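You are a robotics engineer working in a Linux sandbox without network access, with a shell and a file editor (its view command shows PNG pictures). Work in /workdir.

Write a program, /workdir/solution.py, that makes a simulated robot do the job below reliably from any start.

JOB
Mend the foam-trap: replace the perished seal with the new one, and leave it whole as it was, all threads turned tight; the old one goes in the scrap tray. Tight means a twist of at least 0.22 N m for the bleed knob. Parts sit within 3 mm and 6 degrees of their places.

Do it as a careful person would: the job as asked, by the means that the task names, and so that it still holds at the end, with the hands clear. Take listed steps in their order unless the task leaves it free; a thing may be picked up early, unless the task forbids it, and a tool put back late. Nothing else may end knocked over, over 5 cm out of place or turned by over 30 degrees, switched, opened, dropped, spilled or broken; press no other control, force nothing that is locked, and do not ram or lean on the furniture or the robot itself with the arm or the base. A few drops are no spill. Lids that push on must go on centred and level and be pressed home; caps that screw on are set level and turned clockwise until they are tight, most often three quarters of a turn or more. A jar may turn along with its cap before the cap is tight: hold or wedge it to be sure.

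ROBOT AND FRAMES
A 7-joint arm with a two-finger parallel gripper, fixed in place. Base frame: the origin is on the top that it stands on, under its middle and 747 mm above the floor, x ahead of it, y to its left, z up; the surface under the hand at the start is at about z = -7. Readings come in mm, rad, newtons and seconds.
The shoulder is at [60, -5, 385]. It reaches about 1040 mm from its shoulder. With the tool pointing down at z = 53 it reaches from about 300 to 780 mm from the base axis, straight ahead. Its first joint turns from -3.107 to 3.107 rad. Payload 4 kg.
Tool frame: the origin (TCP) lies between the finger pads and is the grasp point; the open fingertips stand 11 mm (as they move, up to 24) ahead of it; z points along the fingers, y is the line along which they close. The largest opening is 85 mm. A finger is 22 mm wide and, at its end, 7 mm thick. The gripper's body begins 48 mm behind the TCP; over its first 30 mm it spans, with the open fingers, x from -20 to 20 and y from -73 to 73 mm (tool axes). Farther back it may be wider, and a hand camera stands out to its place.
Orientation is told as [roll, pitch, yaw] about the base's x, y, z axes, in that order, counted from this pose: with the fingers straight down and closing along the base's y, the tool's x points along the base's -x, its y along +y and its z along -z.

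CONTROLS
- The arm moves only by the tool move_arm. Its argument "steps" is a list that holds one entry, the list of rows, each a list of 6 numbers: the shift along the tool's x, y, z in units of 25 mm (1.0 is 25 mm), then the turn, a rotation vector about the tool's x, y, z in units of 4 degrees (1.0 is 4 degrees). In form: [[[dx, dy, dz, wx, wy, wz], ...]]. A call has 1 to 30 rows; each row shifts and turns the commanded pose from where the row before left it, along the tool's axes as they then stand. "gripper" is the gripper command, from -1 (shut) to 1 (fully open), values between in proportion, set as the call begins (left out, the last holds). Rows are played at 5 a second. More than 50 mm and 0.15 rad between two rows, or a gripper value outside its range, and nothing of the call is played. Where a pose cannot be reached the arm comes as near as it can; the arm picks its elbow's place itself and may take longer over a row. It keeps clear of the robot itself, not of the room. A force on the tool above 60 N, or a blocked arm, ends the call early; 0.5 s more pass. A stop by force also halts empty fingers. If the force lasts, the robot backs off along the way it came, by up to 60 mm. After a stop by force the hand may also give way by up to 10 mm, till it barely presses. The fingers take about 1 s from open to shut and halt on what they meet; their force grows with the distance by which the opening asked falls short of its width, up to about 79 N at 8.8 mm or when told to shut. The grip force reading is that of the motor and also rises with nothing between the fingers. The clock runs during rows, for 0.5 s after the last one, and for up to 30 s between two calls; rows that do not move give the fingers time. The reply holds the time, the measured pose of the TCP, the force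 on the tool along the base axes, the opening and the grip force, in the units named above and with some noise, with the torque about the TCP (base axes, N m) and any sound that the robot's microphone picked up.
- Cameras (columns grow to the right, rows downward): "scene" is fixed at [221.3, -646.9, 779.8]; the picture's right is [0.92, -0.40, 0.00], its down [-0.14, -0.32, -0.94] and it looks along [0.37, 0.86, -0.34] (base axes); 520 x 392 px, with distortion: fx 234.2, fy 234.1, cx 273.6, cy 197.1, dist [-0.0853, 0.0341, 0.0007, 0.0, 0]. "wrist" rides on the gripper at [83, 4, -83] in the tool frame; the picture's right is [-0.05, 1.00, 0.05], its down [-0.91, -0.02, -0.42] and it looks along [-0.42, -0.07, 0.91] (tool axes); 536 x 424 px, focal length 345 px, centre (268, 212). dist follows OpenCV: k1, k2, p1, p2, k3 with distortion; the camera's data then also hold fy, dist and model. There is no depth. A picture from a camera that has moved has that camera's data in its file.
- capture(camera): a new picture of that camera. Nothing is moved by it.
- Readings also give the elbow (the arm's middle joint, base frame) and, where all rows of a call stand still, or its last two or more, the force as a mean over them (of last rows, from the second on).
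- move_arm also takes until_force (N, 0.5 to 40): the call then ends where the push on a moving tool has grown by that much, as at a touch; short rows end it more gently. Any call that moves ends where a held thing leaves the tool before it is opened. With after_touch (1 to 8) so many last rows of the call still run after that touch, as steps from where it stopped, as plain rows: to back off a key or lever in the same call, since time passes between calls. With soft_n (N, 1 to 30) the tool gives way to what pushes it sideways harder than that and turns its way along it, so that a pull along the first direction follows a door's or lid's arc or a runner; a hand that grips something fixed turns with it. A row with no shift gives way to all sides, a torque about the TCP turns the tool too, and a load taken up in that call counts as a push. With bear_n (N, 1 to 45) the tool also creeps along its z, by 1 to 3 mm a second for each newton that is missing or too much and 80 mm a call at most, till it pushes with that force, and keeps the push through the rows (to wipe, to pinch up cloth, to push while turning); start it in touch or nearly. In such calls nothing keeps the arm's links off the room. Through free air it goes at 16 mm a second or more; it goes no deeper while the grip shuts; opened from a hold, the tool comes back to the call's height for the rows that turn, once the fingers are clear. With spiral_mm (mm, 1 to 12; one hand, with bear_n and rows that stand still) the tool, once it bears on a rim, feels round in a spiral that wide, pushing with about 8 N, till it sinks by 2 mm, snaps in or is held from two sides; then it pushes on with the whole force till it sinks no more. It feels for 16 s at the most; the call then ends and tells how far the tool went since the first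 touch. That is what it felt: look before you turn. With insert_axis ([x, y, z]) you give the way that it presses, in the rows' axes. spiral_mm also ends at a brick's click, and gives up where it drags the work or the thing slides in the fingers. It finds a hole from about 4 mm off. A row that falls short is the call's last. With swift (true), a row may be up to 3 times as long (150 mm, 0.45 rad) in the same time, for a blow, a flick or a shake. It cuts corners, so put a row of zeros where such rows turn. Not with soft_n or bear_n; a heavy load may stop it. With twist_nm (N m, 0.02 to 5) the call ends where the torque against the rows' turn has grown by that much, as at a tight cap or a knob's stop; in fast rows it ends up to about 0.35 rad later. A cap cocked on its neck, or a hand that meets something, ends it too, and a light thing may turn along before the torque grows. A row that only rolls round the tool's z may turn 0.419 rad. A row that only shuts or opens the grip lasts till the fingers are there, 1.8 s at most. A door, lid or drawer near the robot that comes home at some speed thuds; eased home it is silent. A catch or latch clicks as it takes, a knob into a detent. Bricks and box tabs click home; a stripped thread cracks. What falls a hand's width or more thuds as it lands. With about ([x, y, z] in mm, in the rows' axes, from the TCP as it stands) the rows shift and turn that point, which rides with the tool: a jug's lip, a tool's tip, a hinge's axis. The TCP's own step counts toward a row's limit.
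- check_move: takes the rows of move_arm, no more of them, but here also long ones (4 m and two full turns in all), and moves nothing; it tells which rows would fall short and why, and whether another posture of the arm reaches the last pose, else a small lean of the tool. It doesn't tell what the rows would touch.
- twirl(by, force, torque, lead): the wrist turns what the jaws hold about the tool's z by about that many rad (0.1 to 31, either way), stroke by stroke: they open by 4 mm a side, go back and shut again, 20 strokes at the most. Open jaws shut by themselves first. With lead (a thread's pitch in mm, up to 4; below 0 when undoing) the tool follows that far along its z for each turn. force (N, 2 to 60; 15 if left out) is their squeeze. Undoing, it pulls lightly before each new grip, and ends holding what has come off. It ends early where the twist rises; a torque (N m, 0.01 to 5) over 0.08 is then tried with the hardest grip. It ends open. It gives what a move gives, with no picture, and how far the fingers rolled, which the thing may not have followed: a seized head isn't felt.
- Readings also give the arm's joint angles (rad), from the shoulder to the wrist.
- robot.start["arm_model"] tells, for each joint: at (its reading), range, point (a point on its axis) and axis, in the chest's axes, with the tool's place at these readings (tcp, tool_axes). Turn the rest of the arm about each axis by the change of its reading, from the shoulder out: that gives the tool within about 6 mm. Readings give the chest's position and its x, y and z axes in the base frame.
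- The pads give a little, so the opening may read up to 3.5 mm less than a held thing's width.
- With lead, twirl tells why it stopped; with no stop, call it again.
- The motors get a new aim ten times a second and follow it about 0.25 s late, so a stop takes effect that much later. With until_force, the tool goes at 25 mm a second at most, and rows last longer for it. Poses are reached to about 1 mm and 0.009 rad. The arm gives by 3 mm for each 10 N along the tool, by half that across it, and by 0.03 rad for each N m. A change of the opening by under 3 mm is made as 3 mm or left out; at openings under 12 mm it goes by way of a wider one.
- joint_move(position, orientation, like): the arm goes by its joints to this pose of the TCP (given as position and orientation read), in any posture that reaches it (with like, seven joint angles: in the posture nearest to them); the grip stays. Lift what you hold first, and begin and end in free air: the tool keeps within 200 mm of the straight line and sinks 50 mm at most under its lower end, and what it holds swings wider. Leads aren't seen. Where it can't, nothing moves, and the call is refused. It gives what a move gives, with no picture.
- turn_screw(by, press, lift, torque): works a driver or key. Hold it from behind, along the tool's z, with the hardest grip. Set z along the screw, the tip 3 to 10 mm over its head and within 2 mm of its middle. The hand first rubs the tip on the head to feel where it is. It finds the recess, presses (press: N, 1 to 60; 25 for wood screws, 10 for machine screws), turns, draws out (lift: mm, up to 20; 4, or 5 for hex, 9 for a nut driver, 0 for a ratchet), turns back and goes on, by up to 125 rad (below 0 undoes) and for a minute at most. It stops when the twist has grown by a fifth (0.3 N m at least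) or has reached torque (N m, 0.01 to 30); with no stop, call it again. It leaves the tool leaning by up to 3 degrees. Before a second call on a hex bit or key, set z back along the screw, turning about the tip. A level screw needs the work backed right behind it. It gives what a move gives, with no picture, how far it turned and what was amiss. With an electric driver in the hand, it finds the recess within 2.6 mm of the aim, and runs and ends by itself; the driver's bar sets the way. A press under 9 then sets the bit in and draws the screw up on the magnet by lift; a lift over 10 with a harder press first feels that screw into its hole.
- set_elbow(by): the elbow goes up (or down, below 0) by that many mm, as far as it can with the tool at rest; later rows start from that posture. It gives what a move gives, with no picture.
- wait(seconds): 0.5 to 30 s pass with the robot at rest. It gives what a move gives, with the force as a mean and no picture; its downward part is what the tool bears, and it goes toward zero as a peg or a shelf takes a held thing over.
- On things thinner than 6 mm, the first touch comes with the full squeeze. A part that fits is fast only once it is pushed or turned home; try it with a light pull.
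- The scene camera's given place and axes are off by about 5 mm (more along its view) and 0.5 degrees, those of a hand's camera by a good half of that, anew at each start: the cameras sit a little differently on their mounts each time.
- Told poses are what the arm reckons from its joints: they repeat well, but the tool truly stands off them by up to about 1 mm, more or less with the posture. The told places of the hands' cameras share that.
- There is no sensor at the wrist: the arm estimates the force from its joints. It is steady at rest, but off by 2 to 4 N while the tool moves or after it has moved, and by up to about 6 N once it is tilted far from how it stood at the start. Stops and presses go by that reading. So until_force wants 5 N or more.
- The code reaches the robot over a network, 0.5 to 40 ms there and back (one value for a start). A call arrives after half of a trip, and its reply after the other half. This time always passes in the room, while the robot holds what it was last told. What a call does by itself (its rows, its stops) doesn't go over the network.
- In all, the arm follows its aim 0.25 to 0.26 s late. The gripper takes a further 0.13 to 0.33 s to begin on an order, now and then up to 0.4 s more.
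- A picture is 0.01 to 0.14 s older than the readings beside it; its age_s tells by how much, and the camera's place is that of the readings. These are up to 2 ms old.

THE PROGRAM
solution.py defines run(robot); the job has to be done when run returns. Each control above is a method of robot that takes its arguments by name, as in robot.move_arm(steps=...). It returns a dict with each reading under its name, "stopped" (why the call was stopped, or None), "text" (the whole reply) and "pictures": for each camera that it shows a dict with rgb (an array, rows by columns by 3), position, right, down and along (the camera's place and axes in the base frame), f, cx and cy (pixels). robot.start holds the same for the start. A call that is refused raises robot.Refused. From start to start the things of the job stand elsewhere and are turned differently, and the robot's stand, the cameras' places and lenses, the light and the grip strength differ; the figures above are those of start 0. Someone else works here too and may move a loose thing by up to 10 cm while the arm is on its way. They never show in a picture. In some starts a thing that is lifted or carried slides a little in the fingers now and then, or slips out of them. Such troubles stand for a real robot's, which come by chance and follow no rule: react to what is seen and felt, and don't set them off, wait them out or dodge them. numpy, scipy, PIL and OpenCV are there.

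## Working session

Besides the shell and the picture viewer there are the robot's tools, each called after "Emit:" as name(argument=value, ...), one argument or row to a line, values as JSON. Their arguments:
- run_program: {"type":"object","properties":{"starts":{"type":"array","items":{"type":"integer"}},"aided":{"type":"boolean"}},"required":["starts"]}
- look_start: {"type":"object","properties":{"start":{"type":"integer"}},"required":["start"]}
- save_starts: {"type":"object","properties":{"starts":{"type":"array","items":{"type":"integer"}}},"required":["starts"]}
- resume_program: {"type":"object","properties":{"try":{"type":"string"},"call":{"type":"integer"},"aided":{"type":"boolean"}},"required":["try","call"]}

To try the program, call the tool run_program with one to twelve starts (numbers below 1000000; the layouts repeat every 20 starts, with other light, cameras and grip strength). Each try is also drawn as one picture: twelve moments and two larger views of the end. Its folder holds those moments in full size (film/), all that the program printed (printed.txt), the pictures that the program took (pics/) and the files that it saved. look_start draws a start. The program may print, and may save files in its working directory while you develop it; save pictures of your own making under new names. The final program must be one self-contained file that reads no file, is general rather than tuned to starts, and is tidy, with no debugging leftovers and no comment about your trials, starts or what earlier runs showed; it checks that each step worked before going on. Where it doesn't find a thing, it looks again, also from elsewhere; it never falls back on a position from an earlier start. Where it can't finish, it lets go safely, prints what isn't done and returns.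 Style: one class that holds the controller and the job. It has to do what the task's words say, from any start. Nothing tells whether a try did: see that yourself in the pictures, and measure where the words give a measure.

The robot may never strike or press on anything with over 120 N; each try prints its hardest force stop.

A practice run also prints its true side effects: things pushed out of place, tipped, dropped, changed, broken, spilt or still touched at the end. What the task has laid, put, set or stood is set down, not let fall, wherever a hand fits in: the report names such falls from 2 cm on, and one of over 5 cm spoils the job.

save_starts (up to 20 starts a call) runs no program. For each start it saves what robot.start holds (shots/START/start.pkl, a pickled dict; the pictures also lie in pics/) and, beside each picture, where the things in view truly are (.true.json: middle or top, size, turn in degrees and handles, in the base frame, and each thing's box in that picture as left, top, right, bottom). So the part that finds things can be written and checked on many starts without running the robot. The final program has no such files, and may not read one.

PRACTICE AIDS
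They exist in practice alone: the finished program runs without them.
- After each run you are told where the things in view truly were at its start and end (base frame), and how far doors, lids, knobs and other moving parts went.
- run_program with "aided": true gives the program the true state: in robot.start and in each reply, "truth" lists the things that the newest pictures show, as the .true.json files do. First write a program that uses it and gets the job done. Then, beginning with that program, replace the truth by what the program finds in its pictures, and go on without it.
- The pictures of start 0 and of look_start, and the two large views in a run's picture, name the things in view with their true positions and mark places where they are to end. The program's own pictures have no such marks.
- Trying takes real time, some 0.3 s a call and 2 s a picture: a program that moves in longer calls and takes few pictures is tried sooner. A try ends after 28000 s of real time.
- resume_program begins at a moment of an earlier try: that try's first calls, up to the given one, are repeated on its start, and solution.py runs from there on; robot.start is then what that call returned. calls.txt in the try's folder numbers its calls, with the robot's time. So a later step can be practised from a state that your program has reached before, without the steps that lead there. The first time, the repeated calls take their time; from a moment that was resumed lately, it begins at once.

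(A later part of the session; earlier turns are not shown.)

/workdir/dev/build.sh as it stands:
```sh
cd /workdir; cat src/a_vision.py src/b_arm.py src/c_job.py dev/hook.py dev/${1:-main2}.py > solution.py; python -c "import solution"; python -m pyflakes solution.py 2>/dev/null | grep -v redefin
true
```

```bash
cd /workdir && cat src/c_job.py
```

```text
    def look_around(self, side, out, lean):
        return self.look_down(self.trap + out * level(azimuth(self.trap) + side), side, 400, lean)

    def survey(self):
        """Find the tray and the new seal, looking farther out if need be, and map the table."""
        self.set_jaws(85)
        near = [self.look_around(side, 150, LEAN) for side in (1.75, 0, -1.75)]
        views = near + [self.look_around(side, 0, 0.0) for side in (-0.8, 0.8)]
        self.wood = table_chroma(near, self.trap)

        def found(some):
            return self.spot_tray(some, self.trap, 480) and self.spot(NEW_SEAL, some, self.trap, 480, [UP])

        if not (found(near) or found(views)):
            far = [self.look_around(side, 150, LEAN + 0.25) for side in (2.3, 1.4, 0.6, -0.6, -1.4, -2.3)]
            views += far
            if not (found(far) or found(views)):
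                raise RuntimeError("the new seal or the scrap tray was not found")
            self.unfold()
        cells, seal = grid(self.trap, MAP_REACH, CELL), self.loose[NEW_SEAL.name].place
        seen = bare_votes(views, cells, self.wood)[1] > 0.5
        known = ((apart(cells, self.trap) < 115) | (apart(cells, seal) < 35) | (self.off_tray(cells) < 25)
                 | ndimage.binary_fill_holes(seen) & ~seen)
        clutter = clutter_map(near, cells, self.wood) & clutter_map(views, cells, self.wood) & ~known
        self.room = ndimage.distance_transform_edt(~ndimage.binary_opening(clutter, np.ones((3, 3)))) * CELL
        for view in views:
            hide(view, circle(seal + 6 * UP, 32))
        self.first_views = views

    def survey_again(self):
        """New views from the places of the first ones, without the trap."""
        self.set_jaws(85)
        views = [self.look_from(*first.pose) for first in self.first_views]
        for view in views:
            hide(view, np.vstack([circle(self.trap, 45), circle(self.trap + 200 * UP, 34)]))
        return views

    def off_tray(self, points):
        return tray_gap(points, self.tray.middle, self.tray.turn)

    def spot_tray(self, views, near, reach):
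        tray = find_tray(views, near, reach, self.trap, self.wood)
        if tray.score > 0.33:
            self.tray = tray
        return tray.score > 0.33

    def spot(self, part, views, near, reach, axes, least_match=0.38):
        """Look for a part at rest on the table or in the tray, and note its place if it is there.

        Where the place is all but known the outline is enough; a wider search wants the colour too.
        """
        places = grid(at_height(near, self.trap[2]), reach, 3.0 if reach > 150 else 1.4).reshape(-1, 3)
        places[:, 2] += TRAY.floor * (self.off_tray(places) < 0)
        wide = reach > 50
        if wide:
            taken = [thing.place for thing in self.loose.values() if thing.part is not part]
            for other in taken + self.duds + [self.trap]:
                places = places[apart(places, other) > 30]
            if self.room is not None:
                fringe = circle(0, 36) if part in VIVID else np.zeros(3)
                places = places[self.room_at(places[:, None] + fringe).max(1) > part.radius]
            places = places[stands_out(part, views, places, self.wood)]
        thing = find_part(part, views, places, axes, self.wood, 0.3 * wide)
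        found = thing.score > 0.3 * least_match and thing.match > least_match
        if found:
            self.loose[part.name] = thing
        return found

    def spot_again(self, thing):
        """Look for a part close to where it was; one that may have fallen, in every way it can lie."""
        part, views = thing.part, [self.look()]
        if thing.fallen:
            return any(self.spot(part, views, thing.place, reach, resting_axes(part), least_match)
                       for reach, least_match in ((4, 0.55), (15 + part.height / 4, 0.3)))
        return any(self.spot(part, views, thing.place, reach, [UP], 0.42) for reach in (8, 120))

    def spot_on_rod(self, part, view, play=0.3, least_match=0.25):
        """How far over its seat a part is seen on the rod; None if it is not there."""
        feet = self.trap + np.outer(part.seat + np.arange(-3, 14, 0.5), UP)
        foot, _ = likeliest(part, [view], feet, UP, self.wood, 0.0)
        fit = fit_part(part, [view], foot, UP, shifts(play, play, 4))
        coloured = part is TUBE or colour_share(part, [view], fit.foot, UP, self.wood) > 0.2
        return fit.foot[2] - self.trap[2] - part.seat if coloured and fit.match > least_match else None

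    def search(self, part):
        """Find a part again that is not where it was: on the rod, or anywhere on the table."""
        self.loose.pop(part.name, None)
        if part in self.stack:
            self.stack.remove(part)
        self.set_jaws(85)
        if self.spot_on_rod(part, self.look_down(self.trap, 1.2, 320), 2.0, 0.4) is not None:
            self.stack.append(part)
            return
        for _ in range(2):
            views = self.survey_again()
            self.spot_tray(views, self.tray.middle, 150)
            changes = [news(*pair, self.trap[2]) for pair in zip(views, self.first_views)]
            if self.spot(part, changes, self.trap, 560, resting_axes(part), 0.22):
                return
        raise RuntimeError(f"the {part.name} is lost")

    # ------------------------------------------------------------ keeping clear

    def room_at(self, points):
        return sample(self.room, ((points - self.trap)[..., 1::-1] + MAP_REACH) / CELL)

    def balls(self, position, heading, lean, opening):
        """The hand at a pose, and what it holds, as balls in the base frame."""
        balls = hand_balls(opening)
        if self.held:
            radius = self.held.part.radius
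            balls = np.vstack([balls, np.append(self.held.foot + radius * self.held.up, radius)])
        return np.column_stack([position + balls[:, :3] @ attitude(heading, lean).T, balls[:, 3]])

    def gaps(self, balls, target=None):
        """How far each ball is beside and above each thing: first the clutter, then the known
        things other than a part that is reached for."""
        middles = balls[..., :3]
        things = [(self.room_at(middles), CLUTTER_HEIGHT),
                  (np.abs(self.off_tray(middles)), TRAY.height)]
        tiers = BODY + [(part.radius, part.seat + part.height) for part in self.stack]
        things += [(apart(middles, self.trap) - radius, top) for radius, top in tiers]
        things += [(apart(middles, thing.place) - thing.part.radius, thing.part.height)
                   for thing in self.loose.values() if thing.part is not target]
        rise = middles[..., 2] - self.trap[2]
        return np.array([(beside, rise - top) for beside, top in things]).swapaxes(0, 1) - balls[..., 3]

    def awkwardness(self, part, pose, width, entry):
        """How cramped the hand is at a pose and how strained the arm, coming from `entry` above."""
        position, heading, lean = pose
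        gaps = self.gaps(np.vstack([self.balls(*pose, opening) for opening in (width, gape(width))]), part)
        cramp = (max(0.0, 30 - gaps[0, 0].min()) / 22) ** 2
        if apart(position, self.trap) > 25:
            cramp += (max(0.0, 12 - gaps.max(0)[1:].min()) / 10) ** 2
        if abs(lean) < 0.2:
            turn = 0.3 * abs(wrap(heading - azimuth(position)))
        else:
            turn = 0.08 * abs(self.unwound(position, heading) - self.heading)
        effort = self.strain(self.route(position + entry * UP, heading, lean) + [pose])
        return 1.5 * effort + turn + cramp

    def best_grip(self, part, place, axis, entry):
        """The least awkward grip; one that only fetches the part has to be better by far."""
        grips = [working_grip(part, azimuth(place) + side) for side in SIDES if axis[2] > 0.5]
        if part not in self.stack:
            grips += makeshift_grips(part, axis)
        for grip in grips:
            grip.cost = 1.5 * grip.makeshift * grip.up[2] + self.awkwardness(
                part, (place + grip.tcp, grip.heading, grip.lean), grip.width, entry)
        return min(grips, key=lambda grip: grip.cost)

    def best_heading(self, foot, entry):
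        """The heading with which to bring the held part down on `foot`, and to leave it handy."""
        def cost(heading):
            part, pose = self.held.part, self.carry_pose(foot, heading)
            axis = attitude(*pose[1:]) @ self.held.axis
            later = self.best_grip(part, foot, axis, entry).cost if axis[2] < 0.5 else 0.0
            return self.awkwardness(part, pose, self.held.width, entry) + later

        return min(azimuth(foot) + SIDES, key=cost)

    def free_spot(self):
        """A place near the trap, in easy reach, with room all round."""
        spots = grid(self.trap, 320, 10)
        gaps = [self.room_at(spots) - 130, apart(spots, self.trap) - 175, self.off_tray(spots) - 90]
        gaps += [apart(spots, thing.place) - 115 for thing in self.loose.values()]
        gaps += [apart(spots, dud) - 80 for dud in self.duds]
        merit = (np.minimum(gaps, 0).sum(0) - np.maximum(np.abs(apart(spots, SHOULDER) - 520) - 90, 0)
                 - (apart(spots, self.trap) / 110) ** 4)
        return spots.reshape(-1, 3)[merit.argmax()]

    def route(self, goal, heading, lean):
        """The corners of a path over what is in the way: a low one, unless the arm would strain."""
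        places = np.linspace(at_height(self.aim, 0), at_height(goal, 0), 25)
        poses = list(zip(places, np.linspace(self.heading, self.unwound(goal, heading), 25),
                         np.linspace(self.lean, lean, 25)))
        beside, above = self.gaps(np.array([self.balls(*pose, self.opening) for pose in poses]))
        heights = np.maximum(np.linspace(self.aim[2], goal[2], 25), ((beside < 12) * (12 - above)).max((0, 2)))
        if not self.held:
            heights[:] = heights.max()
        corners = [0]
        while corners[-1] < 24:
            ahead = np.arange(corners[-1] + 1, 25)
            slopes = (heights[ahead] - heights[corners[-1]] - 4) / (ahead - corners[-1])
            corners.append(ahead[slopes.argmax()])
        low = [(at_height(places[i], heights[i]), *poses[i][1:]) for i in corners]
        low = low[int(heights[0] == self.aim[2]):] + [(goal, heading, lean)] * int(heights[-1] > goal[2])
        high = [(at_height(places[i], HIGH), *poses[i][1:]) for i in (0, 24)] + [(goal, heading, lean)]
        effort = self.strain(low)
        return high if effort > 0.7 and self.strain(high) < effort - 0.2 else low

    def travel(self, *pose):
        """Go to a pose clear of everything, feeling the way where the map leaves no room for the
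        hand. If the arm falls short, it backs off, unfolds and goes once more."""
        cramped = self.gaps(self.balls(*pose, self.opening))[0, 0].min() < 0
        for _ in range(2):
            for corner in self.route(*pose):
                last = (self.aim, self.heading, self.lean)
                if not self.move(*corner, **({"until_force": 15} if cramped else {})):
                    break
            else:
                return
            self.move(*last)
            self.move(at_height(self.aim, max(self.aim[2], HIGH)))
            self.unfold()
        raise RuntimeError("the arm does not reach where it has to")

    # ------------------------------------------------------------ taking a part

    def close_on(self, part, place, grip):
        """Come down round a part from right above it, and close on it."""
        self.move(place + grip.tcp, step=5.0, until_force=10)
        if (self.position - place - grip.tcp)[2] > 4:
            raise InterruptedError("the fingers met something on their way to it")
        self.set_jaws(grip.width - part.squeeze)
        if self.grip_force < 16:
            self.set_jaws(grip.width - part.squeeze - 3)
        self.note_grip(part, place, grip)

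    def note_grip(self, part, place, grip):
        if not self.grips(grip.width):
            raise InterruptedError("the fingers missed it")
        self.held = Record(part=part, width=grip.width, makeshift=grip.makeshift,
                           axis=grip.axis @ self.aim_axes, up=unit(grip.up @ self.aim_axes * [1, 0, 1]),
                           foot=(place + grip.foot - self.aim) @ self.aim_axes * [1, 0, 1])

    def inspect_grip(self):
        """See how the held part sits, and tell whether it has slid or tipped between the pads.

        One picture tells a shift across the line of sight well, but depth and tip poorly: those
        are taken from it only where the part has plainly moved.
        """
        part, views = self.held.part, [self.look()]
        foot, axis, sideways = self.held_foot(), self.axes @ self.held.up, self.axes[:, 1]
        ray = unit(foot + part.height * axis - views[0].place)
        across = np.cross(sideways, ray)
        freedoms = np.array([[*2 * across, 0, 0, 0], [*sideways, 0, 0, 0], [*3 * ray, 0, 0, 0],
                             [0, 0, 0, *sideways / 40]])

        def guess(tip):
            tipped = Rotation.from_rotvec(tip * sideways).apply(axis)
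            feet = grid(foot + (part.hold + 8) * (axis - tipped), 14, 0.8, across, ray)
            return (*likeliest(part, views, feet, tipped, self.wood, 0.0), tipped)

        fit = fit_part(part, views, guess(0.0)[0], axis, freedoms[:3])
        if fit.match < 0.5 or abs((fit.foot - foot) @ across) > 2:
            start, _, tipped = max(map(guess, np.radians(np.arange(-12, 13, 3))), key=lambda found: found[1])
            other = fit_part(part, views, start, tipped, freedoms)
            if other.match > fit.match + 0.2:
                fit = other
        if fit.match < 0.3:
            return False
        slide, tip = (fit.foot - foot) @ across, norm(fit.axis - axis)
        if abs(slide) < 2 and tip < 0.07:
            fit.foot, fit.axis = foot + slide * across, axis
        self.held.foot = (fit.foot - self.position) @ self.axes * [1, 0, 1]
        self.held.up = unit(fit.axis @ self.axes * [1, 0, 1])
        return abs(slide) > 1.2 or tip > 0.07

    def carry_pose(self, foot, heading):
        """The hand's pose that stands the held part upright on `foot`."""
        lean = np.arctan2(self.held.up[0], -self.held.up[2])
        return foot - attitude(heading, lean) @ self.held.foot, heading, lean

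    def held_foot(self):
        return self.position + self.axes @ self.held.foot

    def held_height(self):
        """How high over the table the held part's foot is."""
        return self.held_foot()[2] - self.trap[2]

    def reach_knob(self, grip):
        """Set the open fingers round the knob; tells how far over its seat that is seen."""
        rise = self.spot_on_rod(KNOB, self.look())
        if rise is None:
            raise InterruptedError("it is not on the rod")
        self.move(self.trap + (KNOB.seat + rise) * UP + grip.tcp, grip.heading, 0.0, step=15)
        return rise

    def unscrew(self, grip):
        """Turn the knob till it comes off its thread."""
        for _ in range(9):
            self.reach_knob(grip)
            if "come off" in self.read(self.robot.twirl(by=-20, force=50, torque=1.5, lead=-THREAD.pitch)):
                self.note_grip(KNOB, self.position - grip.tcp, grip)
                return
        raise RuntimeError("the bleed knob does not come off")

    def take_off(self, part):
        """Draw the topmost part off the rod."""
        place, entry = self.trap + part.seat * UP, ROD_TOP + 25 - part.seat - part.hold
        self.set_jaws(gape(2 * part.radius))
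        grip = self.best_grip(part, place, UP, entry)
        self.travel(place + grip.tcp + entry * UP, grip.heading, grip.lean)
        if part is KNOB:
            self.unscrew(grip)
        else:
            self.close_on(part, place, grip)
        if not self.move(self.aim + (ROD_TOP + 20 - self.held_height()) * UP, step=10):
            raise InterruptedError("it sticks on the rod")
        self.stack.remove(part)

    def pick_up(self, part):
        """Take a part from the table, once a look from right above finds it under the fingers.
        One that has fallen over is first turned and set down again until it stands."""
        for _ in range(12):
            thing = self.loose[part.name]
            entry = 22 + (max(part.height, 2 * part.radius) if thing.fallen else part.height - part.hold)
            grip = self.best_grip(part, thing.place, thing.axis, entry)
            self.set_jaws(gape(grip.width))
            self.travel(thing.place + grip.tcp + entry * UP, grip.heading, grip.lean)
            if not self.spot_again(thing):
                self.duds.append(thing.place)
                self.search(part)
                continue
            seen = self.loose[part.name]
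            if apart(seen.place, thing.place) < 6 and norm(seen.axis - thing.axis) < 0.15:
                self.move(seen.place + grip.tcp + (entry - 12) * UP)
                self.close_on(part, seen.place, grip)
                del self.loose[part.name], self.duds[:]
                if not grip.makeshift:
                    self.move(self.aim + 30 * UP, step=15)
                    return
                self.move(self.aim + 70 * UP, step=15)
                self.park(part)
        raise RuntimeError(f"the {part.name} could not be picked up")

    # ------------------------------------------------------------ putting a part

    def let_go(self):
        """Open the fingers and draw them up clear of the part."""
        held, self.held = self.held, None
        self.set_jaws(gape(held.width))
        self.move(self.aim + (held.part.height - held.part.hold + 22) * UP, step=15)

    def set_down(self, part, place, heading):
        """Lower the held part till it stands, let go, and see that it stays."""
        makeshift = self.held.makeshift
        doubt = 25 if makeshift else 14
        self.move(*self.carry_pose(place + (doubt + 4) * UP, heading), step=10)
        if self.move(self.aim - 2 * doubt * UP, step=2.5, until_force=6) or (self.held_foot() - place)[2] > doubt:
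            self.duds.append(place)
            raise InterruptedError("it found no footing")
        self.let_go()
        if not self.spot_again(Record(part=part, place=place, fallen=makeshift)):
            raise InterruptedError("it did not stay where it was put")

    def park(self, part):
        place = self.free_spot()
        heading = self.best_heading(place, 35)
        self.travel(*self.carry_pose(place + 35 * UP, heading))
        self.set_down(part, place, heading)

    def set_aside(self):
        """Lift the held part clear of wherever it is, and park it."""
        part = self.held.part
        self.move(self.aim + (ROD_TOP + 20 - self.held_height()) * UP, step=10)
        if part in self.stack:
            self.stack.remove(part)
        self.park(part)

    def scrap(self, part):
        """Lay a part in the tray, once a look from right above finds the tray under it."""
        for _ in range(4):
            place = self.tray.middle + TRAY.floor * UP
            heading = self.best_heading(place, 45)
            for above in (45, 150):
                self.travel(*self.carry_pose(place + above * UP, heading))
                if self.spot_tray([self.look()], place, 130):
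                    break
            else:
                break
            if apart(self.tray.middle, place) < 10:
                self.set_down(part, place, heading)
                return
        self.tray.score = 0.0
        raise InterruptedError("the scrap tray is not where it was")

    def slide_down(self, rest):
        """Lower the held part over the rod's tip and along it; tell whether it stops at `rest`."""
        for depth, step, force in ((ROD_TOP - 9, 2.0, 9), (rest + 10, 5.0, 16), (rest - 12, 2.0, 12)):
            way = depth - self.held_height()
            if way < -1 and not self.move(self.aim + way * UP, step=step, until_force=force):
                return self.held_height() < rest + self.held.part.slack
        return False

    def thread_bites(self):
        """Start the held knob on its thread, and tell by a light pull whether that has taken."""
        foot, heading = self.aim + self.aim_axes @ self.held.foot, self.heading
        self.move(*self.carry_pose(foot, heading - 1.0))
        if not self.move(self.aim + 7 * UP, step=1.5, until_force=10):
            return True
        self.move(*self.carry_pose(foot + 3 * UP, heading))
        return False

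    def fit(self, part):
        """Thread a part onto the rod and down to its seat, feeling round wherever it catches."""
        rest = part.seat + (THREAD.length if part is KNOB else 0)
        heading = self.best_heading(self.trap + rest * UP, ROD_TOP + 20 - rest)
        self.travel(*self.carry_pose(self.trap + (ROD_TOP + 20) * UP, heading))
        self.inspect_grip()
        self.move(*self.carry_pose(self.trap + (ROD_TOP + 6) * UP, heading), step=6)
        caught, nudges = np.inf, []
        while not (self.slide_down(rest) and (part is not KNOB or self.thread_bites())):
            afresh = self.held_height() < caught - 4
            if afresh:
                caught = self.held_height()
                nudges = list(np.diff([np.zeros(3), *circle(0, 1.1, 6), *circle(0, 2.2, 11)], axis=0))
            self.move(self.aim + 4 * UP)
            if afresh and self.inspect_grip():
                self.move(*self.carry_pose(self.trap + self.held_height() * UP, heading))
            elif nudges:
                self.move(self.aim + nudges.pop(0))
            else:
                raise InterruptedError("it does not go down to its seat")
        self.let_go()
        self.stack.append(part)
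        seen = fit_part(part, [self.look()], self.trap + rest * UP, UP, shifts(1.5, 1.5, 0.3))
        self.move(at_height(self.aim, max(self.aim[2], self.trap[2] + ROD_TOP + 45)), step=20)
        if seen.match < 0.25:
            raise InterruptedError("it is not seen on its seat")

    def tighten(self):
        """Turn the knob down till it takes the twist and is seen to sit on the top plate."""
        grip, stop = working_grip(KNOB, azimuth(self.trap)), ""
        for _ in range(9):
            if self.reach_knob(grip) < 2.5 and "rose to the torque" in stop:
                self.set_jaws(gape(grip.width))
                return
            stop = self.read(self.robot.twirl(by=20, force=30, torque=TIGHT, lead=THREAD.pitch))
        raise InterruptedError("it does not turn tight")

    def screw_on(self, part):
        self.fit(part)
        self.tighten()

    # ------------------------------------------------------------ the job

    def transfer(self, part, put):
        """Take a part and put it somewhere; after a setback, find it and start afresh."""
        aside = False
        for _ in range(8):
            try:
                if aside:
                    self.set_aside()
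                if not (self.tray.score or self.spot_tray(self.survey_again(), self.trap, 480)):
                    raise RuntimeError("the scrap tray is lost")
                (self.take_off if part in self.stack else self.pick_up)(part)
                put(part)
                return
            except InterruptedError as setback:
                print(f"The {part.name}: {setback}; trying again.")
                aside = self.held is not None
                if not aside:
                    self.search(part)
                if part is OLD_SEAL and part.name in self.loose and self.off_tray(self.loose[part.name].place) < -10:
                    return
        raise RuntimeError(f"the {part.name} could not be put in its place")

    def mend(self):
        """Do the whole job; where that fails, let go safely and tell what is left."""
        steps = [(part, self.park, "taken off") for part in (KNOB, PLATE, TUBE, FLOAT)]
        steps += [(OLD_SEAL, self.scrap, "put in the scrap tray")]
        steps += [(part, self.fit, "fitted") for part in (NEW_SEAL, FLOAT, TUBE, PLATE)]
        steps += [(KNOB, self.screw_on, "screwed tight")]
        try:
            self.find_trap()
            self.calibrate()
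            self.survey()
            while steps:
                self.transfer(*steps[0][:2])
                steps.pop(0)
            print("The foam-trap is mended.")
        except (RuntimeError, self.robot.Refused) as trouble:
            print(f"Stopped: {trouble}.")
            print("Not done:", ", ".join(f"{part.name} {result}" for part, _, result in steps))
        self.withdraw()

    def withdraw(self):
        """Set down what the fingers still hold, and take the hand up out of the way."""
        with suppress(InterruptedError, RuntimeError):
            if self.held:
                self.set_aside()
        with suppress(InterruptedError):
            if self.held:
                self.move(self.aim - (self.held_height() + 10) * UP, step=4.0, until_force=8)
                self.let_go()
        self.move(at_height(self.aim, max(self.aim[2], HIGH)))


def run(robot):
    FoamTrapJob(robot).mend()
```

```bash
cd /workdir && cat dev/hook.py dev/main2.py; cat dev/sum.py; cat dev/moved.py; cat dev/tr.sh
```

```text
# ---- development logging ----
import pickle as _pk, time as _time, builtins as _b
_OUT = []
def print(*a): _OUT.append(' '.join(str(x) for x in a))
np.set_printoptions(precision=2, suppress=True, linewidth=200)
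class _Spy:
    def __init__(s, robot):
        s.r = robot; s.start = {'arm_model': None, **robot.start}; s.Refused = robot.Refused; s.last = robot.start; s.log = []; s.truth = {}; s.n = 0; s.job = None; s.ctx = []
        s.tr(robot.start)
    def tr(s, r):
        for t in r.get('truth', []):
            if 'centre' in t or t['name'] not in s.truth or 'top' in s.truth[t['name']]: s.truth[t['name']] = t
    def __getattr__(s, name):
        def call(**k):
            s.n += 1
            r = getattr(s.r, name)(**k)
            if name == 'capture':
                s.tr(r); j = s.job
                p = dict(r['pictures'][k['camera']]); p['rgb'] = cv2.imencode('.png', np.asarray(p['rgb'], np.uint8))[1]
                s.log.append(dict(n=s.n, cam=k['camera'], pic=p, truth=dict(s.truth), ctx=list(s.ctx), position=j.position, axes=j.axes, opening=j.opening, aim=j.aim,
                                  shift=j.camera_shift, turn=j.camera_turn, wood=j.wood, trap=j.trap, held=j.held and j.held.part.name))
            elif 'position' in r:
                s.last = r
                skip = ('stopped','text','t','position','orientation','wrist_force','moment','gripper_width','finger_force','joint angles','elbow','chest position','chest axes','truth','pictures','mean force')
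                ex = {a: b for a, b in r.items() if a not in skip and not a.startswith('joints allow') and not a.startswith('stopped in')}
                print('    #%d' % s.n, name, r['t'], r['position'], 'F', r['wrist_force'], 'Mz', r['moment'][2], 'w', r['gripper_width'], r['finger_force'], 'q', r['joint angles'], ('STOP ' + r['stopped'][:110]) if r['stopped'] else '', ('EX ' + str(ex)) if ex else '')
            return r
        return call
def _fmt(x):
    if isinstance(x, Record):
        if hasattr(x, 'rims'): return x.name
        if hasattr(x, 'edges'): return 'view'
        return '{' + ' '.join('%s=%s' % (k, _fmt(v)) for k, v in vars(x).items() if k not in ('axes', 'ray')) + '}'
    if isinstance(x, (list, tuple)): return '(' + ','.join(_fmt(y) for y in x) + ')'
    if isinstance(x, np.ndarray) and x.size > 9: return 'arr'
    if isinstance(x, (float, np.floating)): return '%.2f' % x
    if callable(x): return ''
    return str(x)
_SPY = None
_SNAP = {}
def _restore(job, blob):
    import zlib, base64
    d = _pk.loads(zlib.decompress(base64.b64decode(blob))); P = {p.name: p for p in (KNOB, PLATE, TUBE, FLOAT, NEW_SEAL, OLD_SEAL)}
    d['room'] = d['room'].astype(float); d['stack'] = [P[p.name] for p in d['stack']]
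    for t in list(d['loose'].values()) + ([d['held']] if d['held'] else []): t.part = P[t.part.name]
    for t in d['loose'].values():
        if not hasattr(t, 'place'): t.place, t.fallen = t.foot, False
    if d['held'] and not hasattr(d['held'], 'width'): d['held'].width = 2 * d['held'].part.radius
    for k in ('aim', 'aim_axes', 'position', 'axes', 'opening', 'heading', 'lean', 'joints', 'grip_force'): d.pop(k, None)
    vars(job).update(d)
def _true(a):
    for x in a:
        if isinstance(x, Record) and hasattr(x, 'rims'):
            t = _SPY.truth.get(x.name.replace('new ', ''))
            if t: return ' TRUE %s tilt %s' % (np.array(t['centre']) - [0, 0, x.height / 2], t['tilt'])
    return ''
def _intool(j):
    t = _SPY.truth.get(j.held.part.name.replace('new ', ''))
    return 'TOOL %s' % ((np.array(t['centre']) - j.position) @ j.axes) if t else ''
def _traced(f, name):
    def g(*a, **k):
        args = [x for x in a if not isinstance(x, FoamTrapJob)]
        _SPY.ctx.append(name + ':' + ','.join(x.name for x in args if isinstance(x, Record) and hasattr(x, 'rims')))
        try: r = f(*a, **k)
        finally: _SPY.ctx.pop()
        if name in ('survey', 'transfer', 'pick_up', 'take_off', 'unscrew'): _SNAP[_SPY.n] = _pk.dumps({k: (v.astype(np.uint8 if v.max() < 256 else np.uint16) if k == 'room' else v) for k, v in vars(a[0]).items() if k not in ('robot', 'first_views') and not callable(v)})
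        if name in ('inspect_grip', 'note_grip'): print('  ' * len(_SPY.ctx) + '@ HELD', _fmt(a[0].held), 'lean %.1f' % np.degrees(np.arctan2(a[0].held.axis[0], -a[0].held.axis[2])), 'base', a[0].position + a[0].axes @ a[0].held.foot, _true([a[0].held.part]), _intool(a[0]))
        if not (_SPY.ctx and (_SPY.ctx[-1].startswith('find_part') or name == 'likeliest' and _SPY.ctx[-1].startswith('inspect'))): print('  ' * len(_SPY.ctx) + '@%d' % _SPY.n, name, _fmt([x for x in args if not isinstance(x, (list, np.ndarray))]), '->', _fmt(r), _true(args))
        return r
    return g
for _n in ('likeliest', 'fit_part', 'find_tray', 'find_part'):
    globals()[_n] = _traced(globals()[_n], _n)
for _n, _f in list(vars(FoamTrapJob).items()):
    if callable(_f) and _n not in ('__init__', 'read', 'move', 'set_jaws', 'look', 'gaps', 'strain', 'route', 'held_foot', 'room_at', 'grips', 'carry_pose', 'held_height', 'travel', 'balls', 'look_down', 'unwound', 'sweep', 'awkwardness'):
        setattr(FoamTrapJob, _n, _traced(_f, _n))
def run(robot):
    global _SPY
    _SPY = _Spy(robot); job = _SPY.job = FoamTrapJob(_SPY); t0 = _time.time()
    try:
        _main(job)
    except Exception:
        import traceback; print('CRASH', traceback.format_exc())
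    finally:
        _pk.dump(_SNAP, open('snap.pkl', 'wb'))
        _pk.dump(_SPY.log, open('log.pkl', 'wb'))
        open('trace.txt', 'w').write('\n'.join(_OUT) + '\n')
        _b.print('\n'.join(l for l in _OUT if not l.lstrip().startswith(('#', '@')))[-100:])
        _b.print('END %.0f s %d MB' % (_time.time() - t0, __import__('resource').getrusage(0).ru_maxrss / 1000))
def _main(job):
    job.mend()
import sys,glob,re,numpy as np
np.set_printoptions(precision=1,suppress=True)
def arr(s): return np.array([float(x) for x in s.split()])
for run in sorted(sum([glob.glob('runs/%s*'%a) for a in sys.argv[1:]],[])):
    L=open(run+'/trace.txt').read().split('\n'); out=[]; n=0; low={}; pec=0
    for i,l in enumerate(L):
        m=re.search(r'[#@](\d+)',l)
        if m: n=int(m[1])
        if l.startswith(('The','FAILED','Stopped')) and 'mended' not in l: out.append('\n  !!%d %s'%(n,l[:70]))
        if 'out of reach' in l: out.append('SHORT%d'%n)
        if 'heard' in l: out.append('HEARD%d:%s'%(n,l.split('heard')[1][3:20]))
        if 'STOP' in l and not re.search('changed by as much|come off|rose to the torque',l): out.append('STOP%d:%s'%(n,l.split('STOP')[1][:70]))
        if 'slide_down' in l:
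            pec+=1
        m=re.search(r'@\d+ fit \((.*?)\)',l)
        if m: out.append('%s:%d'%(m[1].split()[-1],pec)); pec=0
        if re.search(r'@\d+ search',l): out.append('SEARCH%d'%n)
        m=re.search(r'fit_part \((.*?)\).*match=([\d.]+)',l)
        if m and not ('fit_part' in L[i-1] and n>30) and float(m[2])<0.38 and n>25: out.append('[%d %s %s]'%(n,m[1].split()[-1],m[2]))
        m=re.search(r'HELD \{part=(.*?) foot.*lean ([-\d.]+) base \[(.*?)\] +TRUE \[(.*?)\] tilt (\d+)',l)
        if m and 'TOOL' in l:
            tl=arr(l.split('TOOL [')[1][:-1])
            if 'note_grip' in L[i+1]: t0=tl
            elif np.abs(tl-t0).max()>1.9 and n>60: out.append('SLID%d%s'%(n,tl-t0)); t0=tl
        if m and 'fit_part' in L[i-1]:
            d=arr(m[3])-arr(m[4])
            if np.abs(d).max()>2.2 or int(m[5])>1 or 'True' in L[i+1]: out.append('<%d %s err%s lean%s tilt%s>'%(n,m[1].split()[-1],d,m[2],m[5]))
    print(run[5:],*out)
import sys,pickle,glob,numpy as np
for run in sorted(sum([glob.glob('runs/%s*'%a) for a in sys.argv[1:]],[])):
    try: log=pickle.load(open(run+'/log.pkl','rb'))
    except OSError: continue
    last={}; out=[]
    for e in log:
        for k in ('leaflet','scrap tray'):
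            t=e['truth'].get(k)
            if t:
                p=np.array(t.get('centre',t.get('top')))[:2]
                if k in last and np.abs(p-last[k]).max()>1.5: out.append('%s@%d%s'%(k[:4],e['n'],(p-last[k]).astype(int)))
                last[k]=p
    if out: print(run[5:],*out)
# usage: tr.sh run from to  (call numbers)
awk -v a=$2 -v b=$3 '{ if (match($0,/[#@][0-9]+/)) n=substr($0,RSTART+1,RLENGTH-1)+0; if (n>=a && n<=b) print }' $1/trace.txt | grep -v -e '-> None' -e best_heading -e free_spot | sed -e 's/^ *//' -e 's/ q \[[^]]*\]//' -e 's/move_arm //' -e 's/axis=\[0. 0. 1.\] //' -e 's/stopped in row/row/' -e 's/: the force on the tool changed.*//' -e 's/Mz [-0-9.]* //' -e 's/  */ /g' -e 's/, /,/g' | cut -c1-220
```

```bash
cd /workdir && sed -i 's/norm(seen.axis - thing.axis) < 0.15/norm(seen.axis - thing.axis) < 0.25/' src/c_job.py && sed -i 's/a\[0\].held.axis\[0\], -a\[0\].held.axis\[2\]/a[0].held.up[0], -a[0].held.up[2]/' dev/hook.py && sed -i 's/part=(.\*?) foot/part=(.*?) width/' dev/sum.py && sh dev/build.sh main2; ls runs | tail -3; df -h . | tail -1
```

```text
022_start15
022_start18
022_start9
/dev/vda        252G  3.7G   78G   5% /
```

Emit:
run_program(
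  starts=[16,17,20,23,27,29,31,33,34,38,41,42],
  aided=true,
)

```text
start 16: the program ran to its end; ended at 714 s after 242 calls; force stops 0; side effects: none; picture: runs/023_start16/film.png
truly, at the start (base frame, mm): seal middle [623.0, 260.0, 5.0], turned -161.0 degrees; float middle [374.0, 166.0, 90.0], turned 13.0 degrees; sight tube middle [374.0, 166.0, 104.0], turned 13.0 degrees; top plate middle [374.0, 166.0, 162.0], turned 13.0 degrees; bleed knob middle [374.0, 166.0, 184.0], turned -136.0 degrees; perished seal middle [374.0, 166.0, 63.0], turned 13.0 degrees; scrap tray top [711.0, 167.0, 3.0], turned -2.0 degrees
truly, at the end (base frame, mm): seal middle [374.0, 166.0, 63.0], turned -172.0 degrees; float middle [375.0, 165.0, 90.0], turned 13.0 degrees; sight tube middle [375.0, 166.0, 104.0], turned 13.0 degrees; top plate middle [375.0, 166.0, 162.0], turned 13.0 degrees; bleed knob middle [374.0, 166.0, 182.0], turned -55.0 degrees; perished seal middle [709.0, 168.0, 9.0], turned 14.0 degrees; scrap tray top [712.0, 167.0, 3.0], turned -2.0 degrees
The foam-trap is mended.
END 761 s 234 MB

start 17: the program ran to its end; ended at 760 s after 247 calls; force stops 0; side effects: none; picture: runs/023_start17/film.png
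truly, at the start (base frame, mm): seal middle [582.0, 299.0, -4.0], turned -172.0 degrees; float middle [429.0, 200.0, 81.0], turned 6.0 degrees; sight tube middle [429.0, 200.0, 95.0], turned 6.0 degrees; top plate middle [429.0, 200.0, 153.0], turned 6.0 degrees; bleed knob middle [429.0, 200.0, 173.0], turned 6.0 degrees; perished seal middle [429.0, 200.0, 54.0], turned 6.0 degrees; scrap tray top [701.0, 164.0, -6.0], turned -29.0 degrees
truly, at the end (base frame, mm): seal middle [429.0, 200.0, 54.0], turned 172.0 degrees; float middle [429.0, 198.0, 81.0], turned 7.0 degrees; sight tube middle [428.0, 200.0, 95.0], turned 10.0 degrees; top plate middle [429.0, 200.0, 153.0], turned 7.0 degrees; bleed knob middle [429.0, 200.0, 173.0], turned -112.0 degrees; perished seal middle [701.0, 166.0, 0.0], turned 36.0 degrees; scrap tray top [702.0, 164.0, -6.0], turned -29.0 degrees
The foam-trap is mended.
END 810 s 235 MB

start 20: the program ran to its end; ended at 769 s after 245 calls; force stops 0; side effects: none; picture: runs/023_start20/film.png
truly, at the start (base frame, mm): seal middle [587.0, 12.0, -1.0], turned 163.0 degrees; float middle [415.0, 131.0, 84.0], turned 4.0 degrees; sight tube middle [415.0, 131.0, 98.0], turned 4.0 degrees; top plate middle [415.0, 131.0, 156.0], turned 4.0 degrees; bleed knob middle [415.0, 131.0, 176.0], turned 4.0 degrees; perished seal middle [415.0, 131.0, 57.0], turned 4.0 degrees; scrap tray top [594.0, 191.0, -3.0], turned 63.0 degrees
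truly, at the end (base frame, mm): float middle [416.0, 133.0, 84.0], turned 4.0 degrees; sight tube middle [415.0, 131.0, 98.0], turned 8.0 degrees; top plate middle [415.0, 132.0, 156.0], turned 3.0 degrees; bleed knob middle [415.0, 131.0, 176.0], turned -116.0 degrees; perished seal middle [595.0, 192.0, 3.0], turned 75.0 degrees; scrap tray top [594.0, 191.0, -3.0], turned 63.0 degrees; scrap tray middle [594.0, 191.0, 5.0], turned 63.0 degrees; leaflet middle [140.0, 322.0, 125.0], turned 7.0 degrees
The foam-trap is mended.
END 824 s 234 MB

start 23: the program ran to its end; ended at 673 s after 233 calls; force stops 0; side effects: none; picture: runs/023_start23/film.png
truly, at the start (base frame, mm): seal middle [546.0, 102.0, 3.0], turned -111.0 degrees; float middle [440.0, 267.0, 88.0], turned 12.0 degrees; sight tube middle [440.0, 267.0, 102.0], turned 12.0 degrees; top plate middle [440.0, 267.0, 160.0], turned 12.0 degrees; bleed knob middle [440.0, 267.0, 182.0], turned -144.0 degrees; perished seal middle [440.0, 267.0, 61.0], turned 12.0 degrees; scrap tray top [689.0, 307.0, 1.0], turned 171.0 degrees; leaflet middle [121.0, 485.0, 130.0], turned 7.0 degrees
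truly, at the end (base frame, mm): float middle [441.0, 267.0, 88.0], turned 26.0 degrees; sight tube middle [440.0, 267.0, 102.0], turned 12.0 degrees; top plate middle [440.0, 267.0, 160.0], turned 19.0 degrees; bleed knob middle [440.0, 267.0, 180.0], turned -107.0 degrees; perished seal middle [685.0, 306.0, 7.0], turned 61.0 degrees; scrap tray top [689.0, 307.0, 1.0], turned 171.0 degrees
The foam-trap is mended.
END 661 s 228 MB

start 27: the program ran to its end; ended at 107 s after 50 calls; force stops 0; side effects: none; picture: runs/023_start27/film.png
truly, at the start (base frame, mm): seal middle [535.0, 301.0, -1.0], turned 42.0 degrees; float middle [399.0, 179.0, 84.0], turned 9.0 degrees; sight tube middle [399.0, 179.0, 98.0], turned 9.0 degrees; top plate middle [399.0, 179.0, 156.0], turned 9.0 degrees; bleed knob middle [399.0, 179.0, 176.0], turned 9.0 degrees; perished seal middle [399.0, 179.0, 57.0], turned 9.0 degrees; scrap tray top [642.0, 260.0, -3.0], turned -71.0 degrees; leaflet middle [9.0, 377.0, 126.0], turned -6.0 degrees
truly, at the end (base frame, mm): seal middle [535.0, 301.0, -1.0], turned 42.0 degrees; float middle [399.0, 179.0, 84.0], turned 9.0 degrees; sight tube middle [399.0, 179.0, 98.0], turned 9.0 degrees; top plate middle [399.0, 179.0, 156.0], turned 9.0 degrees; bleed knob middle [399.0, 179.0, 176.0], turned 9.0 degrees; perished seal middle [399.0, 179.0, 57.0], turned 9.0 degrees; scrap tray top [642.0, 260.0, -3.0], turned -71.0 degrees
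p tray, new seal fitted, float fitted, sight tube fitted, top plate fitted, bleed knob screwed tight
END 102 s 272 MB

start 29: the program ran to its end; ended at 752 s after 234 calls; force stops 0; side effects: none; picture: runs/023_start29/film.png
truly, at the start (base frame, mm): seal middle [671.0, -25.0, -2.0], turned 150.0 degrees; float middle [442.0, 81.0, 83.0], turned -11.0 degrees; sight tube middle [442.0, 81.0, 97.0], turned -11.0 degrees; top plate middle [442.0, 81.0, 155.0], turned -11.0 degrees; bleed knob middle [442.0, 81.0, 174.0], turned -11.0 degrees; perished seal middle [442.0, 81.0, 56.0], turned -11.0 degrees; scrap tray top [633.0, 110.0, -4.0], turned 127.0 degrees
truly, at the end (base frame, mm): float middle [442.0, 80.0, 83.0], turned -26.0 degrees; sight tube middle [442.0, 81.0, 97.0], turned -11.0 degrees; top plate middle [442.0, 81.0, 155.0], turned -11.0 degrees; bleed knob middle [442.0, 81.0, 175.0], turned -115.0 degrees; perished seal middle [633.0, 112.0, 2.0], turned 3.0 degrees; scrap tray top [635.0, 110.0, -4.0], turned 127.0 degrees; scrap tray middle [635.0, 110.0, 4.0], turned 127.0 degrees; leaflet middle [205.0, 301.0, 124.0], turned -9.0 degrees
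The foam-trap is mended.
END 798 s 236 MB

start 31: the program ran to its end; ended at 819 s after 265 calls; force stops 0; side effects: none; picture: runs/023_start31/film.png
truly, at the start (base frame, mm): seal middle [566.0, 222.0, -2.0], turned -99.0 degrees; float middle [413.0, 346.0, 83.0], turned 12.0 degrees; sight tube middle [413.0, 346.0, 97.0], turned 12.0 degrees; top plate middle [413.0, 346.0, 155.0], turned 12.0 degrees; bleed knob middle [413.0, 346.0, 176.0], turned -164.0 degrees; perished seal middle [413.0, 346.0, 56.0], turned 12.0 degrees; scrap tray top [626.0, 398.0, -4.0], turned 6.0 degrees; leaflet middle [205.0, 484.0, 125.0], turned 18.0 degrees
truly, at the end (base frame, mm): float middle [414.0, 347.0, 83.0], turned 154.0 degrees; sight tube middle [413.0, 347.0, 97.0], turned 12.0 degrees; top plate middle [413.0, 347.0, 155.0], turned 12.0 degrees; bleed knob middle [413.0, 346.0, 175.0], turned -132.0 degrees; perished seal middle [626.0, 398.0, 2.0], turned -66.0 degrees; scrap tray top [627.0, 398.0, -4.0], turned 6.0 degrees; leaflet middle [205.0, 484.0, 125.0], turned 18.0 degrees; scrap tray middle [627.0, 398.0, 5.0], turned 6.0 degrees
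The float: it left the fingers; trying again.
The foam-trap is mended.
END 841 s 271 MB

start 33: the program ran to its end; ended at 470 s after 146 calls; force stops 0; side effects: fob float on the floor; picture: runs/023_start33/film.png
truly, at the start (base frame, mm): seal middle [494.0, 361.0, -3.0], turned -137.0 degrees; float middle [354.0, 290.0, 82.0], turned 10.0 degrees; sight tube middle [354.0, 290.0, 96.0], turned 10.0 degrees; top plate middle [354.0, 290.0, 154.0], turned 10.0 degrees; bleed knob middle [354.0, 290.0, 174.0], turned 142.0 degrees; perished seal middle [354.0, 290.0, 55.0], turned 10.0 degrees; scrap tray top [538.0, 204.0, -5.0], turned -164.0 degrees; leaflet middle [-62.0, 501.0, 124.0], turned 20.0 degrees
truly, at the end (base frame, mm): seal middle [494.0, 361.0, -3.0], turned -137.0 degrees; sight tube middle [214.0, 401.0, 46.0], turned 35.0 degrees; top plate middle [434.0, 461.0, 0.0], turned 16.0 degrees; bleed knob middle [315.0, 461.0, 2.0], turned -122.0 degrees; perished seal middle [354.0, 290.0, 55.0], turned 10.0 degrees; scrap tray top [538.0, 204.0, -5.0], turned -164.0 degrees
p tray, new seal fitted, float fitted, sight tube fitted, top plate fitted, bleed knob screwed tight
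END 455 s 294 MB

start 34: the program ran to its end; ended at 729 s after 243 calls; force stops 0; side effects: none; picture: runs/023_start34/film.png
truly, at the start (base frame, mm): seal middle [594.0, 129.0, 3.0], turned 1.0 degrees; float middle [426.0, 190.0, 88.0], turned -8.0 degrees; sight tube middle [426.0, 190.0, 102.0], turned -8.0 degrees; top plate middle [426.0, 190.0, 160.0], turned -8.0 degrees; bleed knob middle [426.0, 190.0, 182.0], turned -9.0 degrees; perished seal middle [426.0, 190.0, 61.0], turned -8.0 degrees; scrap tray top [756.0, 115.0, 1.0], turned -13.0 degrees; leaflet middle [126.0, 445.0, 130.0], turned -5.0 degrees
truly, at the end (base frame, mm): seal middle [427.0, 189.0, 61.0], turned 29.0 degrees; float middle [426.0, 190.0, 88.0], turned -111.0 degrees; sight tube middle [427.0, 190.0, 102.0], turned -8.0 degrees; top plate middle [427.0, 190.0, 160.0], turned -8.0 degrees; bleed knob middle [426.0, 190.0, 180.0], turned -124.0 degrees; perished seal middle [754.0, 116.0, 7.0], turned -98.0 degrees; scrap tray top [756.0, 115.0, 1.0], turned -13.0 degrees
The foam-trap is mended.
END 759 s 234 MB

start 38: the program ran to its end; ended at 725 s after 247 calls; force stops 0; side effects: none; picture: runs/023_start38/film.png
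truly, at the start (base frame, mm): seal middle [257.0, 453.0, -1.0], turned -63.0 degrees; float middle [270.0, 569.0, 84.0], turned -84.0 degrees; sight tube middle [270.0, 569.0, 98.0], turned -84.0 degrees; top plate middle [270.0, 569.0, 156.0], turned -84.0 degrees; bleed knob middle [270.0, 569.0, 178.0], turned -5.0 degrees; perished seal middle [270.0, 569.0, 57.0], turned -84.0 degrees; scrap tray top [289.0, 331.0, -3.0], turned 10.0 degrees; line powder tin middle [692.0, 178.0, 59.0], turned -96.0 degrees; tap grease tin middle [687.0, 33.0, 14.0], turned -111.0 degrees; scrap tray middle [289.0, 331.0, 6.0], turned 10.0 degrees
truly, at the end (base frame, mm): seal middle [270.0, 569.0, 57.0], turned -30.0 degrees; float middle [271.0, 569.0, 84.0], turned -155.0 degrees; sight tube middle [270.0, 570.0, 98.0], turned -84.0 degrees; top plate middle [270.0, 569.0, 156.0], turned -80.0 degrees; bleed knob middle [270.0, 569.0, 176.0], turned 172.0 degrees; perished seal middle [292.0, 332.0, 3.0], turned -113.0 degrees; scrap tray top [289.0, 332.0, -3.0], turned 10.0 degrees; scrap tray middle [289.0, 332.0, 6.0], turned 10.0 degrees
The foam-trap is mended.
END 758 s 235 MB

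start 41: the program ran to its end; ended at 755 s after 267 calls; force stops 0; side effects: none; picture: runs/023_start41/film.png
truly, at the start (base frame, mm): seal middle [390.0, 554.0, 2.0], turned -82.0 degrees; float middle [297.0, 369.0, 87.0], turned 39.0 degrees; sight tube middle [297.0, 369.0, 101.0], turned 39.0 degrees; top plate middle [297.0, 369.0, 159.0], turned 39.0 degrees; bleed knob middle [297.0, 369.0, 180.0], turned 90.0 degrees; perished seal middle [297.0, 369.0, 60.0], turned 39.0 degrees; scrap tray top [535.0, 475.0, 0.0], turned 9.0 degrees
truly, at the end (base frame, mm): seal middle [297.0, 370.0, 60.0], turned -127.0 degrees; float middle [297.0, 369.0, 87.0], turned 38.0 degrees; sight tube middle [297.0, 370.0, 101.0], turned 42.0 degrees; top plate middle [297.0, 370.0, 159.0], turned 42.0 degrees; bleed knob middle [297.0, 369.0, 179.0], turned -30.0 degrees; perished seal middle [533.0, 476.0, 6.0], turned 83.0 degrees; scrap tray top [536.0, 475.0, 0.0], turned 9.0 degrees; leaflet middle [2.0, 399.0, 129.0], turned 40.0 degrees
The foam-trap is mended.
END 800 s 229 MB

start 42: the program ran to its end; ended at 802 s after 268 calls; force stops 0; side effects: none; picture: runs/023_start42/film.png
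truly, at the start (base frame, mm): seal middle [495.0, 177.0, -4.0], turned 170.0 degrees; float middle [398.0, 291.0, 81.0], turned 11.0 degrees; sight tube middle [398.0, 291.0, 95.0], turned 11.0 degrees; top plate middle [398.0, 291.0, 153.0], turned 11.0 degrees; bleed knob middle [398.0, 291.0, 173.0], turned 11.0 degrees; perished seal middle [398.0, 291.0, 54.0], turned 11.0 degrees; scrap tray top [637.0, 436.0, -6.0], turned 24.0 degrees
truly, at the end (base frame, mm): seal middle [398.0, 291.0, 54.0], turned -178.0 degrees; float middle [398.0, 291.0, 81.0], turned -3.0 degrees; sight tube middle [398.0, 291.0, 95.0], turned 11.0 degrees; top plate middle [399.0, 291.0, 153.0], turned 11.0 degrees; bleed knob middle [398.0, 291.0, 173.0], turned -127.0 degrees; perished seal middle [638.0, 440.0, 0.0], turned 79.0 degrees; scrap tray top [637.0, 436.0, -6.0], turned 24.0 degrees
The foam-trap is mended.
END 822 s 236 MB
```

```bash
cd /workdir && python dev/sum.py 023; python dev/moved.py 023; sh dev/tr.sh runs/023_start27 22 60; tail -4 runs/023_start27/trace.txt | cut -c1-300
```

```text
023_start16 seal:1 float:1 tube:1 plate:1 knob:3
023_start17 seal:2 float:1 tube:1 plate:1 knob:3
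023_start20 seal:2 float:1 <170 tube err[0.4 0.6 0.4] lean0.0 tilt0> tube:1 plate:1 knob:3
023_start23 seal:1 <148 float err[-0.2  0.5 -1.2] lean28.1 tilt0> float:1 tube:1 plate:1 knob:1
023_start27 
  !!49 Stopped: the new seal or the scrap tray was not found.
023_start29 <130 seal err[-0.1 -0.8 -0.8] lean27.9 tilt0> seal:1 [156 float 0.37] float:1 tube:1 plate:1 knob:1
023_start31 HEARD92:'thud'} STOP92: stopped in row 5: the held thing left the tool; the commanded pose is 
  !!92 The float: it left the fingers; trying again. [96 float 0.16] SEARCH107 seal:1 SLID186[-1.5 -0.6 -7.7] <186 float err[0.8 0.  0.1] lean27.9 tilt0> [193 float 0.35] float:1 <205 tube err[ 0.5 -0.8  0.7] lean0.1 tilt0> tube:1 plate:1 knob:1
023_start33 STOP94: stopped in row 8: the held thing left the tool; the commanded pose is 
  !!94 The float: it left the fingers; trying again. [99 float 0.19] SEARCH110 HEARD120:'thud, thud, thud STOP120: stopped in row 15: the held thing left the tool; the commanded pose i 
  !!120 The float: it left the fingers; trying again. HEARD122:'thud, thud'} [123 float 0.19] 
  !!145 Stopped: the float is lost.
023_start34 seal:1 [155 float 0.37] float:1 tube:1 plate:1 knob:3
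023_start38 SLID144[-2.2 -0.9  1.1] <144 seal err[-0.4  0.3  3. ] lean28.2 tilt4> seal:1 float:1 tube:1 plate:1 knob:1
023_start41 seal:1 float:1 tube:1 plate:1 knob:4
023_start42 seal:4 [192 float 0.36] float:1 tube:1 plate:1 knob:1
023_start29 scra@118[2 0]
#22 41.7 [398.0,176.6,221.0] F [0.4,-0.1,-1.2] w 41.6 0.0 
#23 43.6 [398.9,179.5,194.2] F [0.0,-0.2,0.6] w 41.6 0.0 
#24 46.1 [399.4,179.8,187.2] F [-0.9,-0.4,2.3] w 41.6 0.1 STOP row 10
#25 46.9 [398.9,179.1,227.7] F [0.3,0.3,-1.2] w 41.6 0.1 
#26 48.4 [399.3,178.6,226.8] F [0.4,-0.4,-0.9] w 84.8 0.1 
#27 49.5 [399.0,179.1,320.1] F [0.6,1.0,-0.3] w 84.8 0.1 
#28 54.5 [306.6,296.8,399.5] F [-0.3,-0.5,0.1] w 84.8 0.1 
@29 look_from (2.63,0.49) -> view 
@29 look_around (1.75,150,0.49) -> view 
#30 58.7 [532.4,249.4,400.0] F [2.8,0.2,-2.6] w 84.8 0.1 
@31 look_from (0.49,0.49) -> view 
@31 look_around (0,150,0.49) -> view 
#32 62.9 [444.3,36.0,400.0] F [-1.4,0.3,1.1] w 84.8 0.1 
@33 look_from (-1.66,0.49) -> view 
@33 look_around (-1.75,150,0.49) -> view 
#34 66.7 [399.1,179.2,399.7] F [0.2,-0.4,-1.1] w 84.8 0.2 
@35 look_from (-0.31,0.00) -> view 
@35 look_around (-0.80,0,0.00) -> view 
#36 70.1 [399.0,178.7,399.9] F [-1.3,0.0,0.1] w 84.8 0.0 
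@37 look_from (1.29,0.00) -> view 
@37 look_around (0.80,0,0.00) -> view 
@37 find_tray (480) -> {middle=[641.54 258.92 -7.27] turn=1.92 score=0.54} 
@37 spot_tray (480) -> True 
@37 off_tray () -> arr 
@37 find_part (new seal,0.30) -> {part=new seal place=[533.78 297.34 -7.27] fallen=False match=0.37 score=0.33 handicap=0.00} TRUE [535. 301. -7.] tilt 0
@37 spot (new seal,480) -> False TRUE [535. 301. -7.] tilt 0
@37 find_tray (480) -> {middle=[641.54 258.92 -7.27] turn=1.92 score=0.54} 
@37 spot_tray (480) -> True 
@37 off_tray () -> arr 
@37 find_part (new seal,0.30) -> {part=new seal place=[531.75 298.88 -7.26] fallen=False match=0.38 score=0.38 handicap=0.00} TRUE [535. 301. -7.] tilt 0
@37 spot (new seal,480) -> False TRUE [535. 301. -7.] tilt 0
#38 81.2 [258.1,231.4,400.1] F [-2.8,-0.1,1.2] w 84.8 0.1 
@39 look_from (3.16,0.74) -> view 
@39 look_around (2.30,150,0.74) -> view 
#40 83.4 [353.6,320.8,400.6] F [-1.0,-0.1,-0.7] w 84.8 0.0 
@41 look_from (2.23,0.74) -> view 
@41 look_around (1.40,150,0.74) -> view 
#42 86.0 [469.0,311.5,400.7] F [3.5,0.9,-1.4] w 84.8 0.1 
@43 look_from (1.25,0.74) -> view 
@43 look_around (0.60,150,0.74) -> view 
#44 90.6 [547.7,161.7,399.1] F [3.4,0.3,-0.7] w 84.8 0.0 
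@45 look_from (-0.28,0.74) -> view 
@45 look_around (-0.60,150,0.74) -> view 
#46 93.0 [575.5,71.5,400.3] F [0.0,-0.2,1.8] w 84.8 0.0 
@47 look_from (-1.26,0.74) -> view 
@47 look_around (-1.40,150,0.74) -> view 
#48 95.2 [362.6,33.2,399.6] F [-2.5,0.4,1.9] w 84.8 0.0 
@49 look_from (-2.19,0.74) -> view 
@49 look_around (-2.30,150,0.74) -> view 
@49 find_tray (480) -> {middle=[640.04 257.92 -7.27] turn=1.92 score=0.53} 
@49 spot_tray (480) -> True 
@49 off_tray () -> arr 
@49 find_part (new seal,0.30) -> {part=new seal place=[536.55 297.3 -7.24] fallen=False match=0.38 score=0.39 handicap=0.00} TRUE [535. 301. -7.] tilt 0
@49 spot (new seal,480) -> False TRUE [535. 301. -7.] tilt 0
@49 find_tray (480) -> {middle=[641.54 257.42 -7.27] turn=1.92 score=0.55} 
@49 spot_tray (480) -> True 
@49 off_tray () -> arr 
@49 find_part (new seal,0.30) -> {part=new seal place=[531.96 298.72 -7.22] fallen=False match=0.37 score=0.36 handicap=0.00} TRUE [535. 301. -7.] tilt 0
@49 spot (new seal,480) -> False TRUE [535. 301. -7.] tilt 0
Stopped: the new seal or the scrap tray was not found.
Not done: bleed knob taken off,top plate taken off,sight tube taken off,float taken off,perished seal put in the scrap tray,new seal fitted,float fitted,sight tube fitted,top plate fitted,bleed knob screwed tight
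#50 107.2 [363.3,33.4,399.4] F [-2.6,0.4,1.8] w 84.8 0.0 
Not done: bleed knob taken off, top plate taken off, sight tube taken off, float taken off, perished seal put in the scrap tray, new seal fitted, float fitted, sight tube fitted, top plate fitted, bleed knob screwed tight
    #50 move_arm 107.2 [363.3, 33.4, 399.4] F [-2.6, 0.4, 1.8] Mz 0.26 w 84.8 0.0 q [1.157, 1.229, 1.972, 1.583, -0.419, 1.876, -1.347]  
  @50 withdraw () -> None 
@50 mend () -> None 
```

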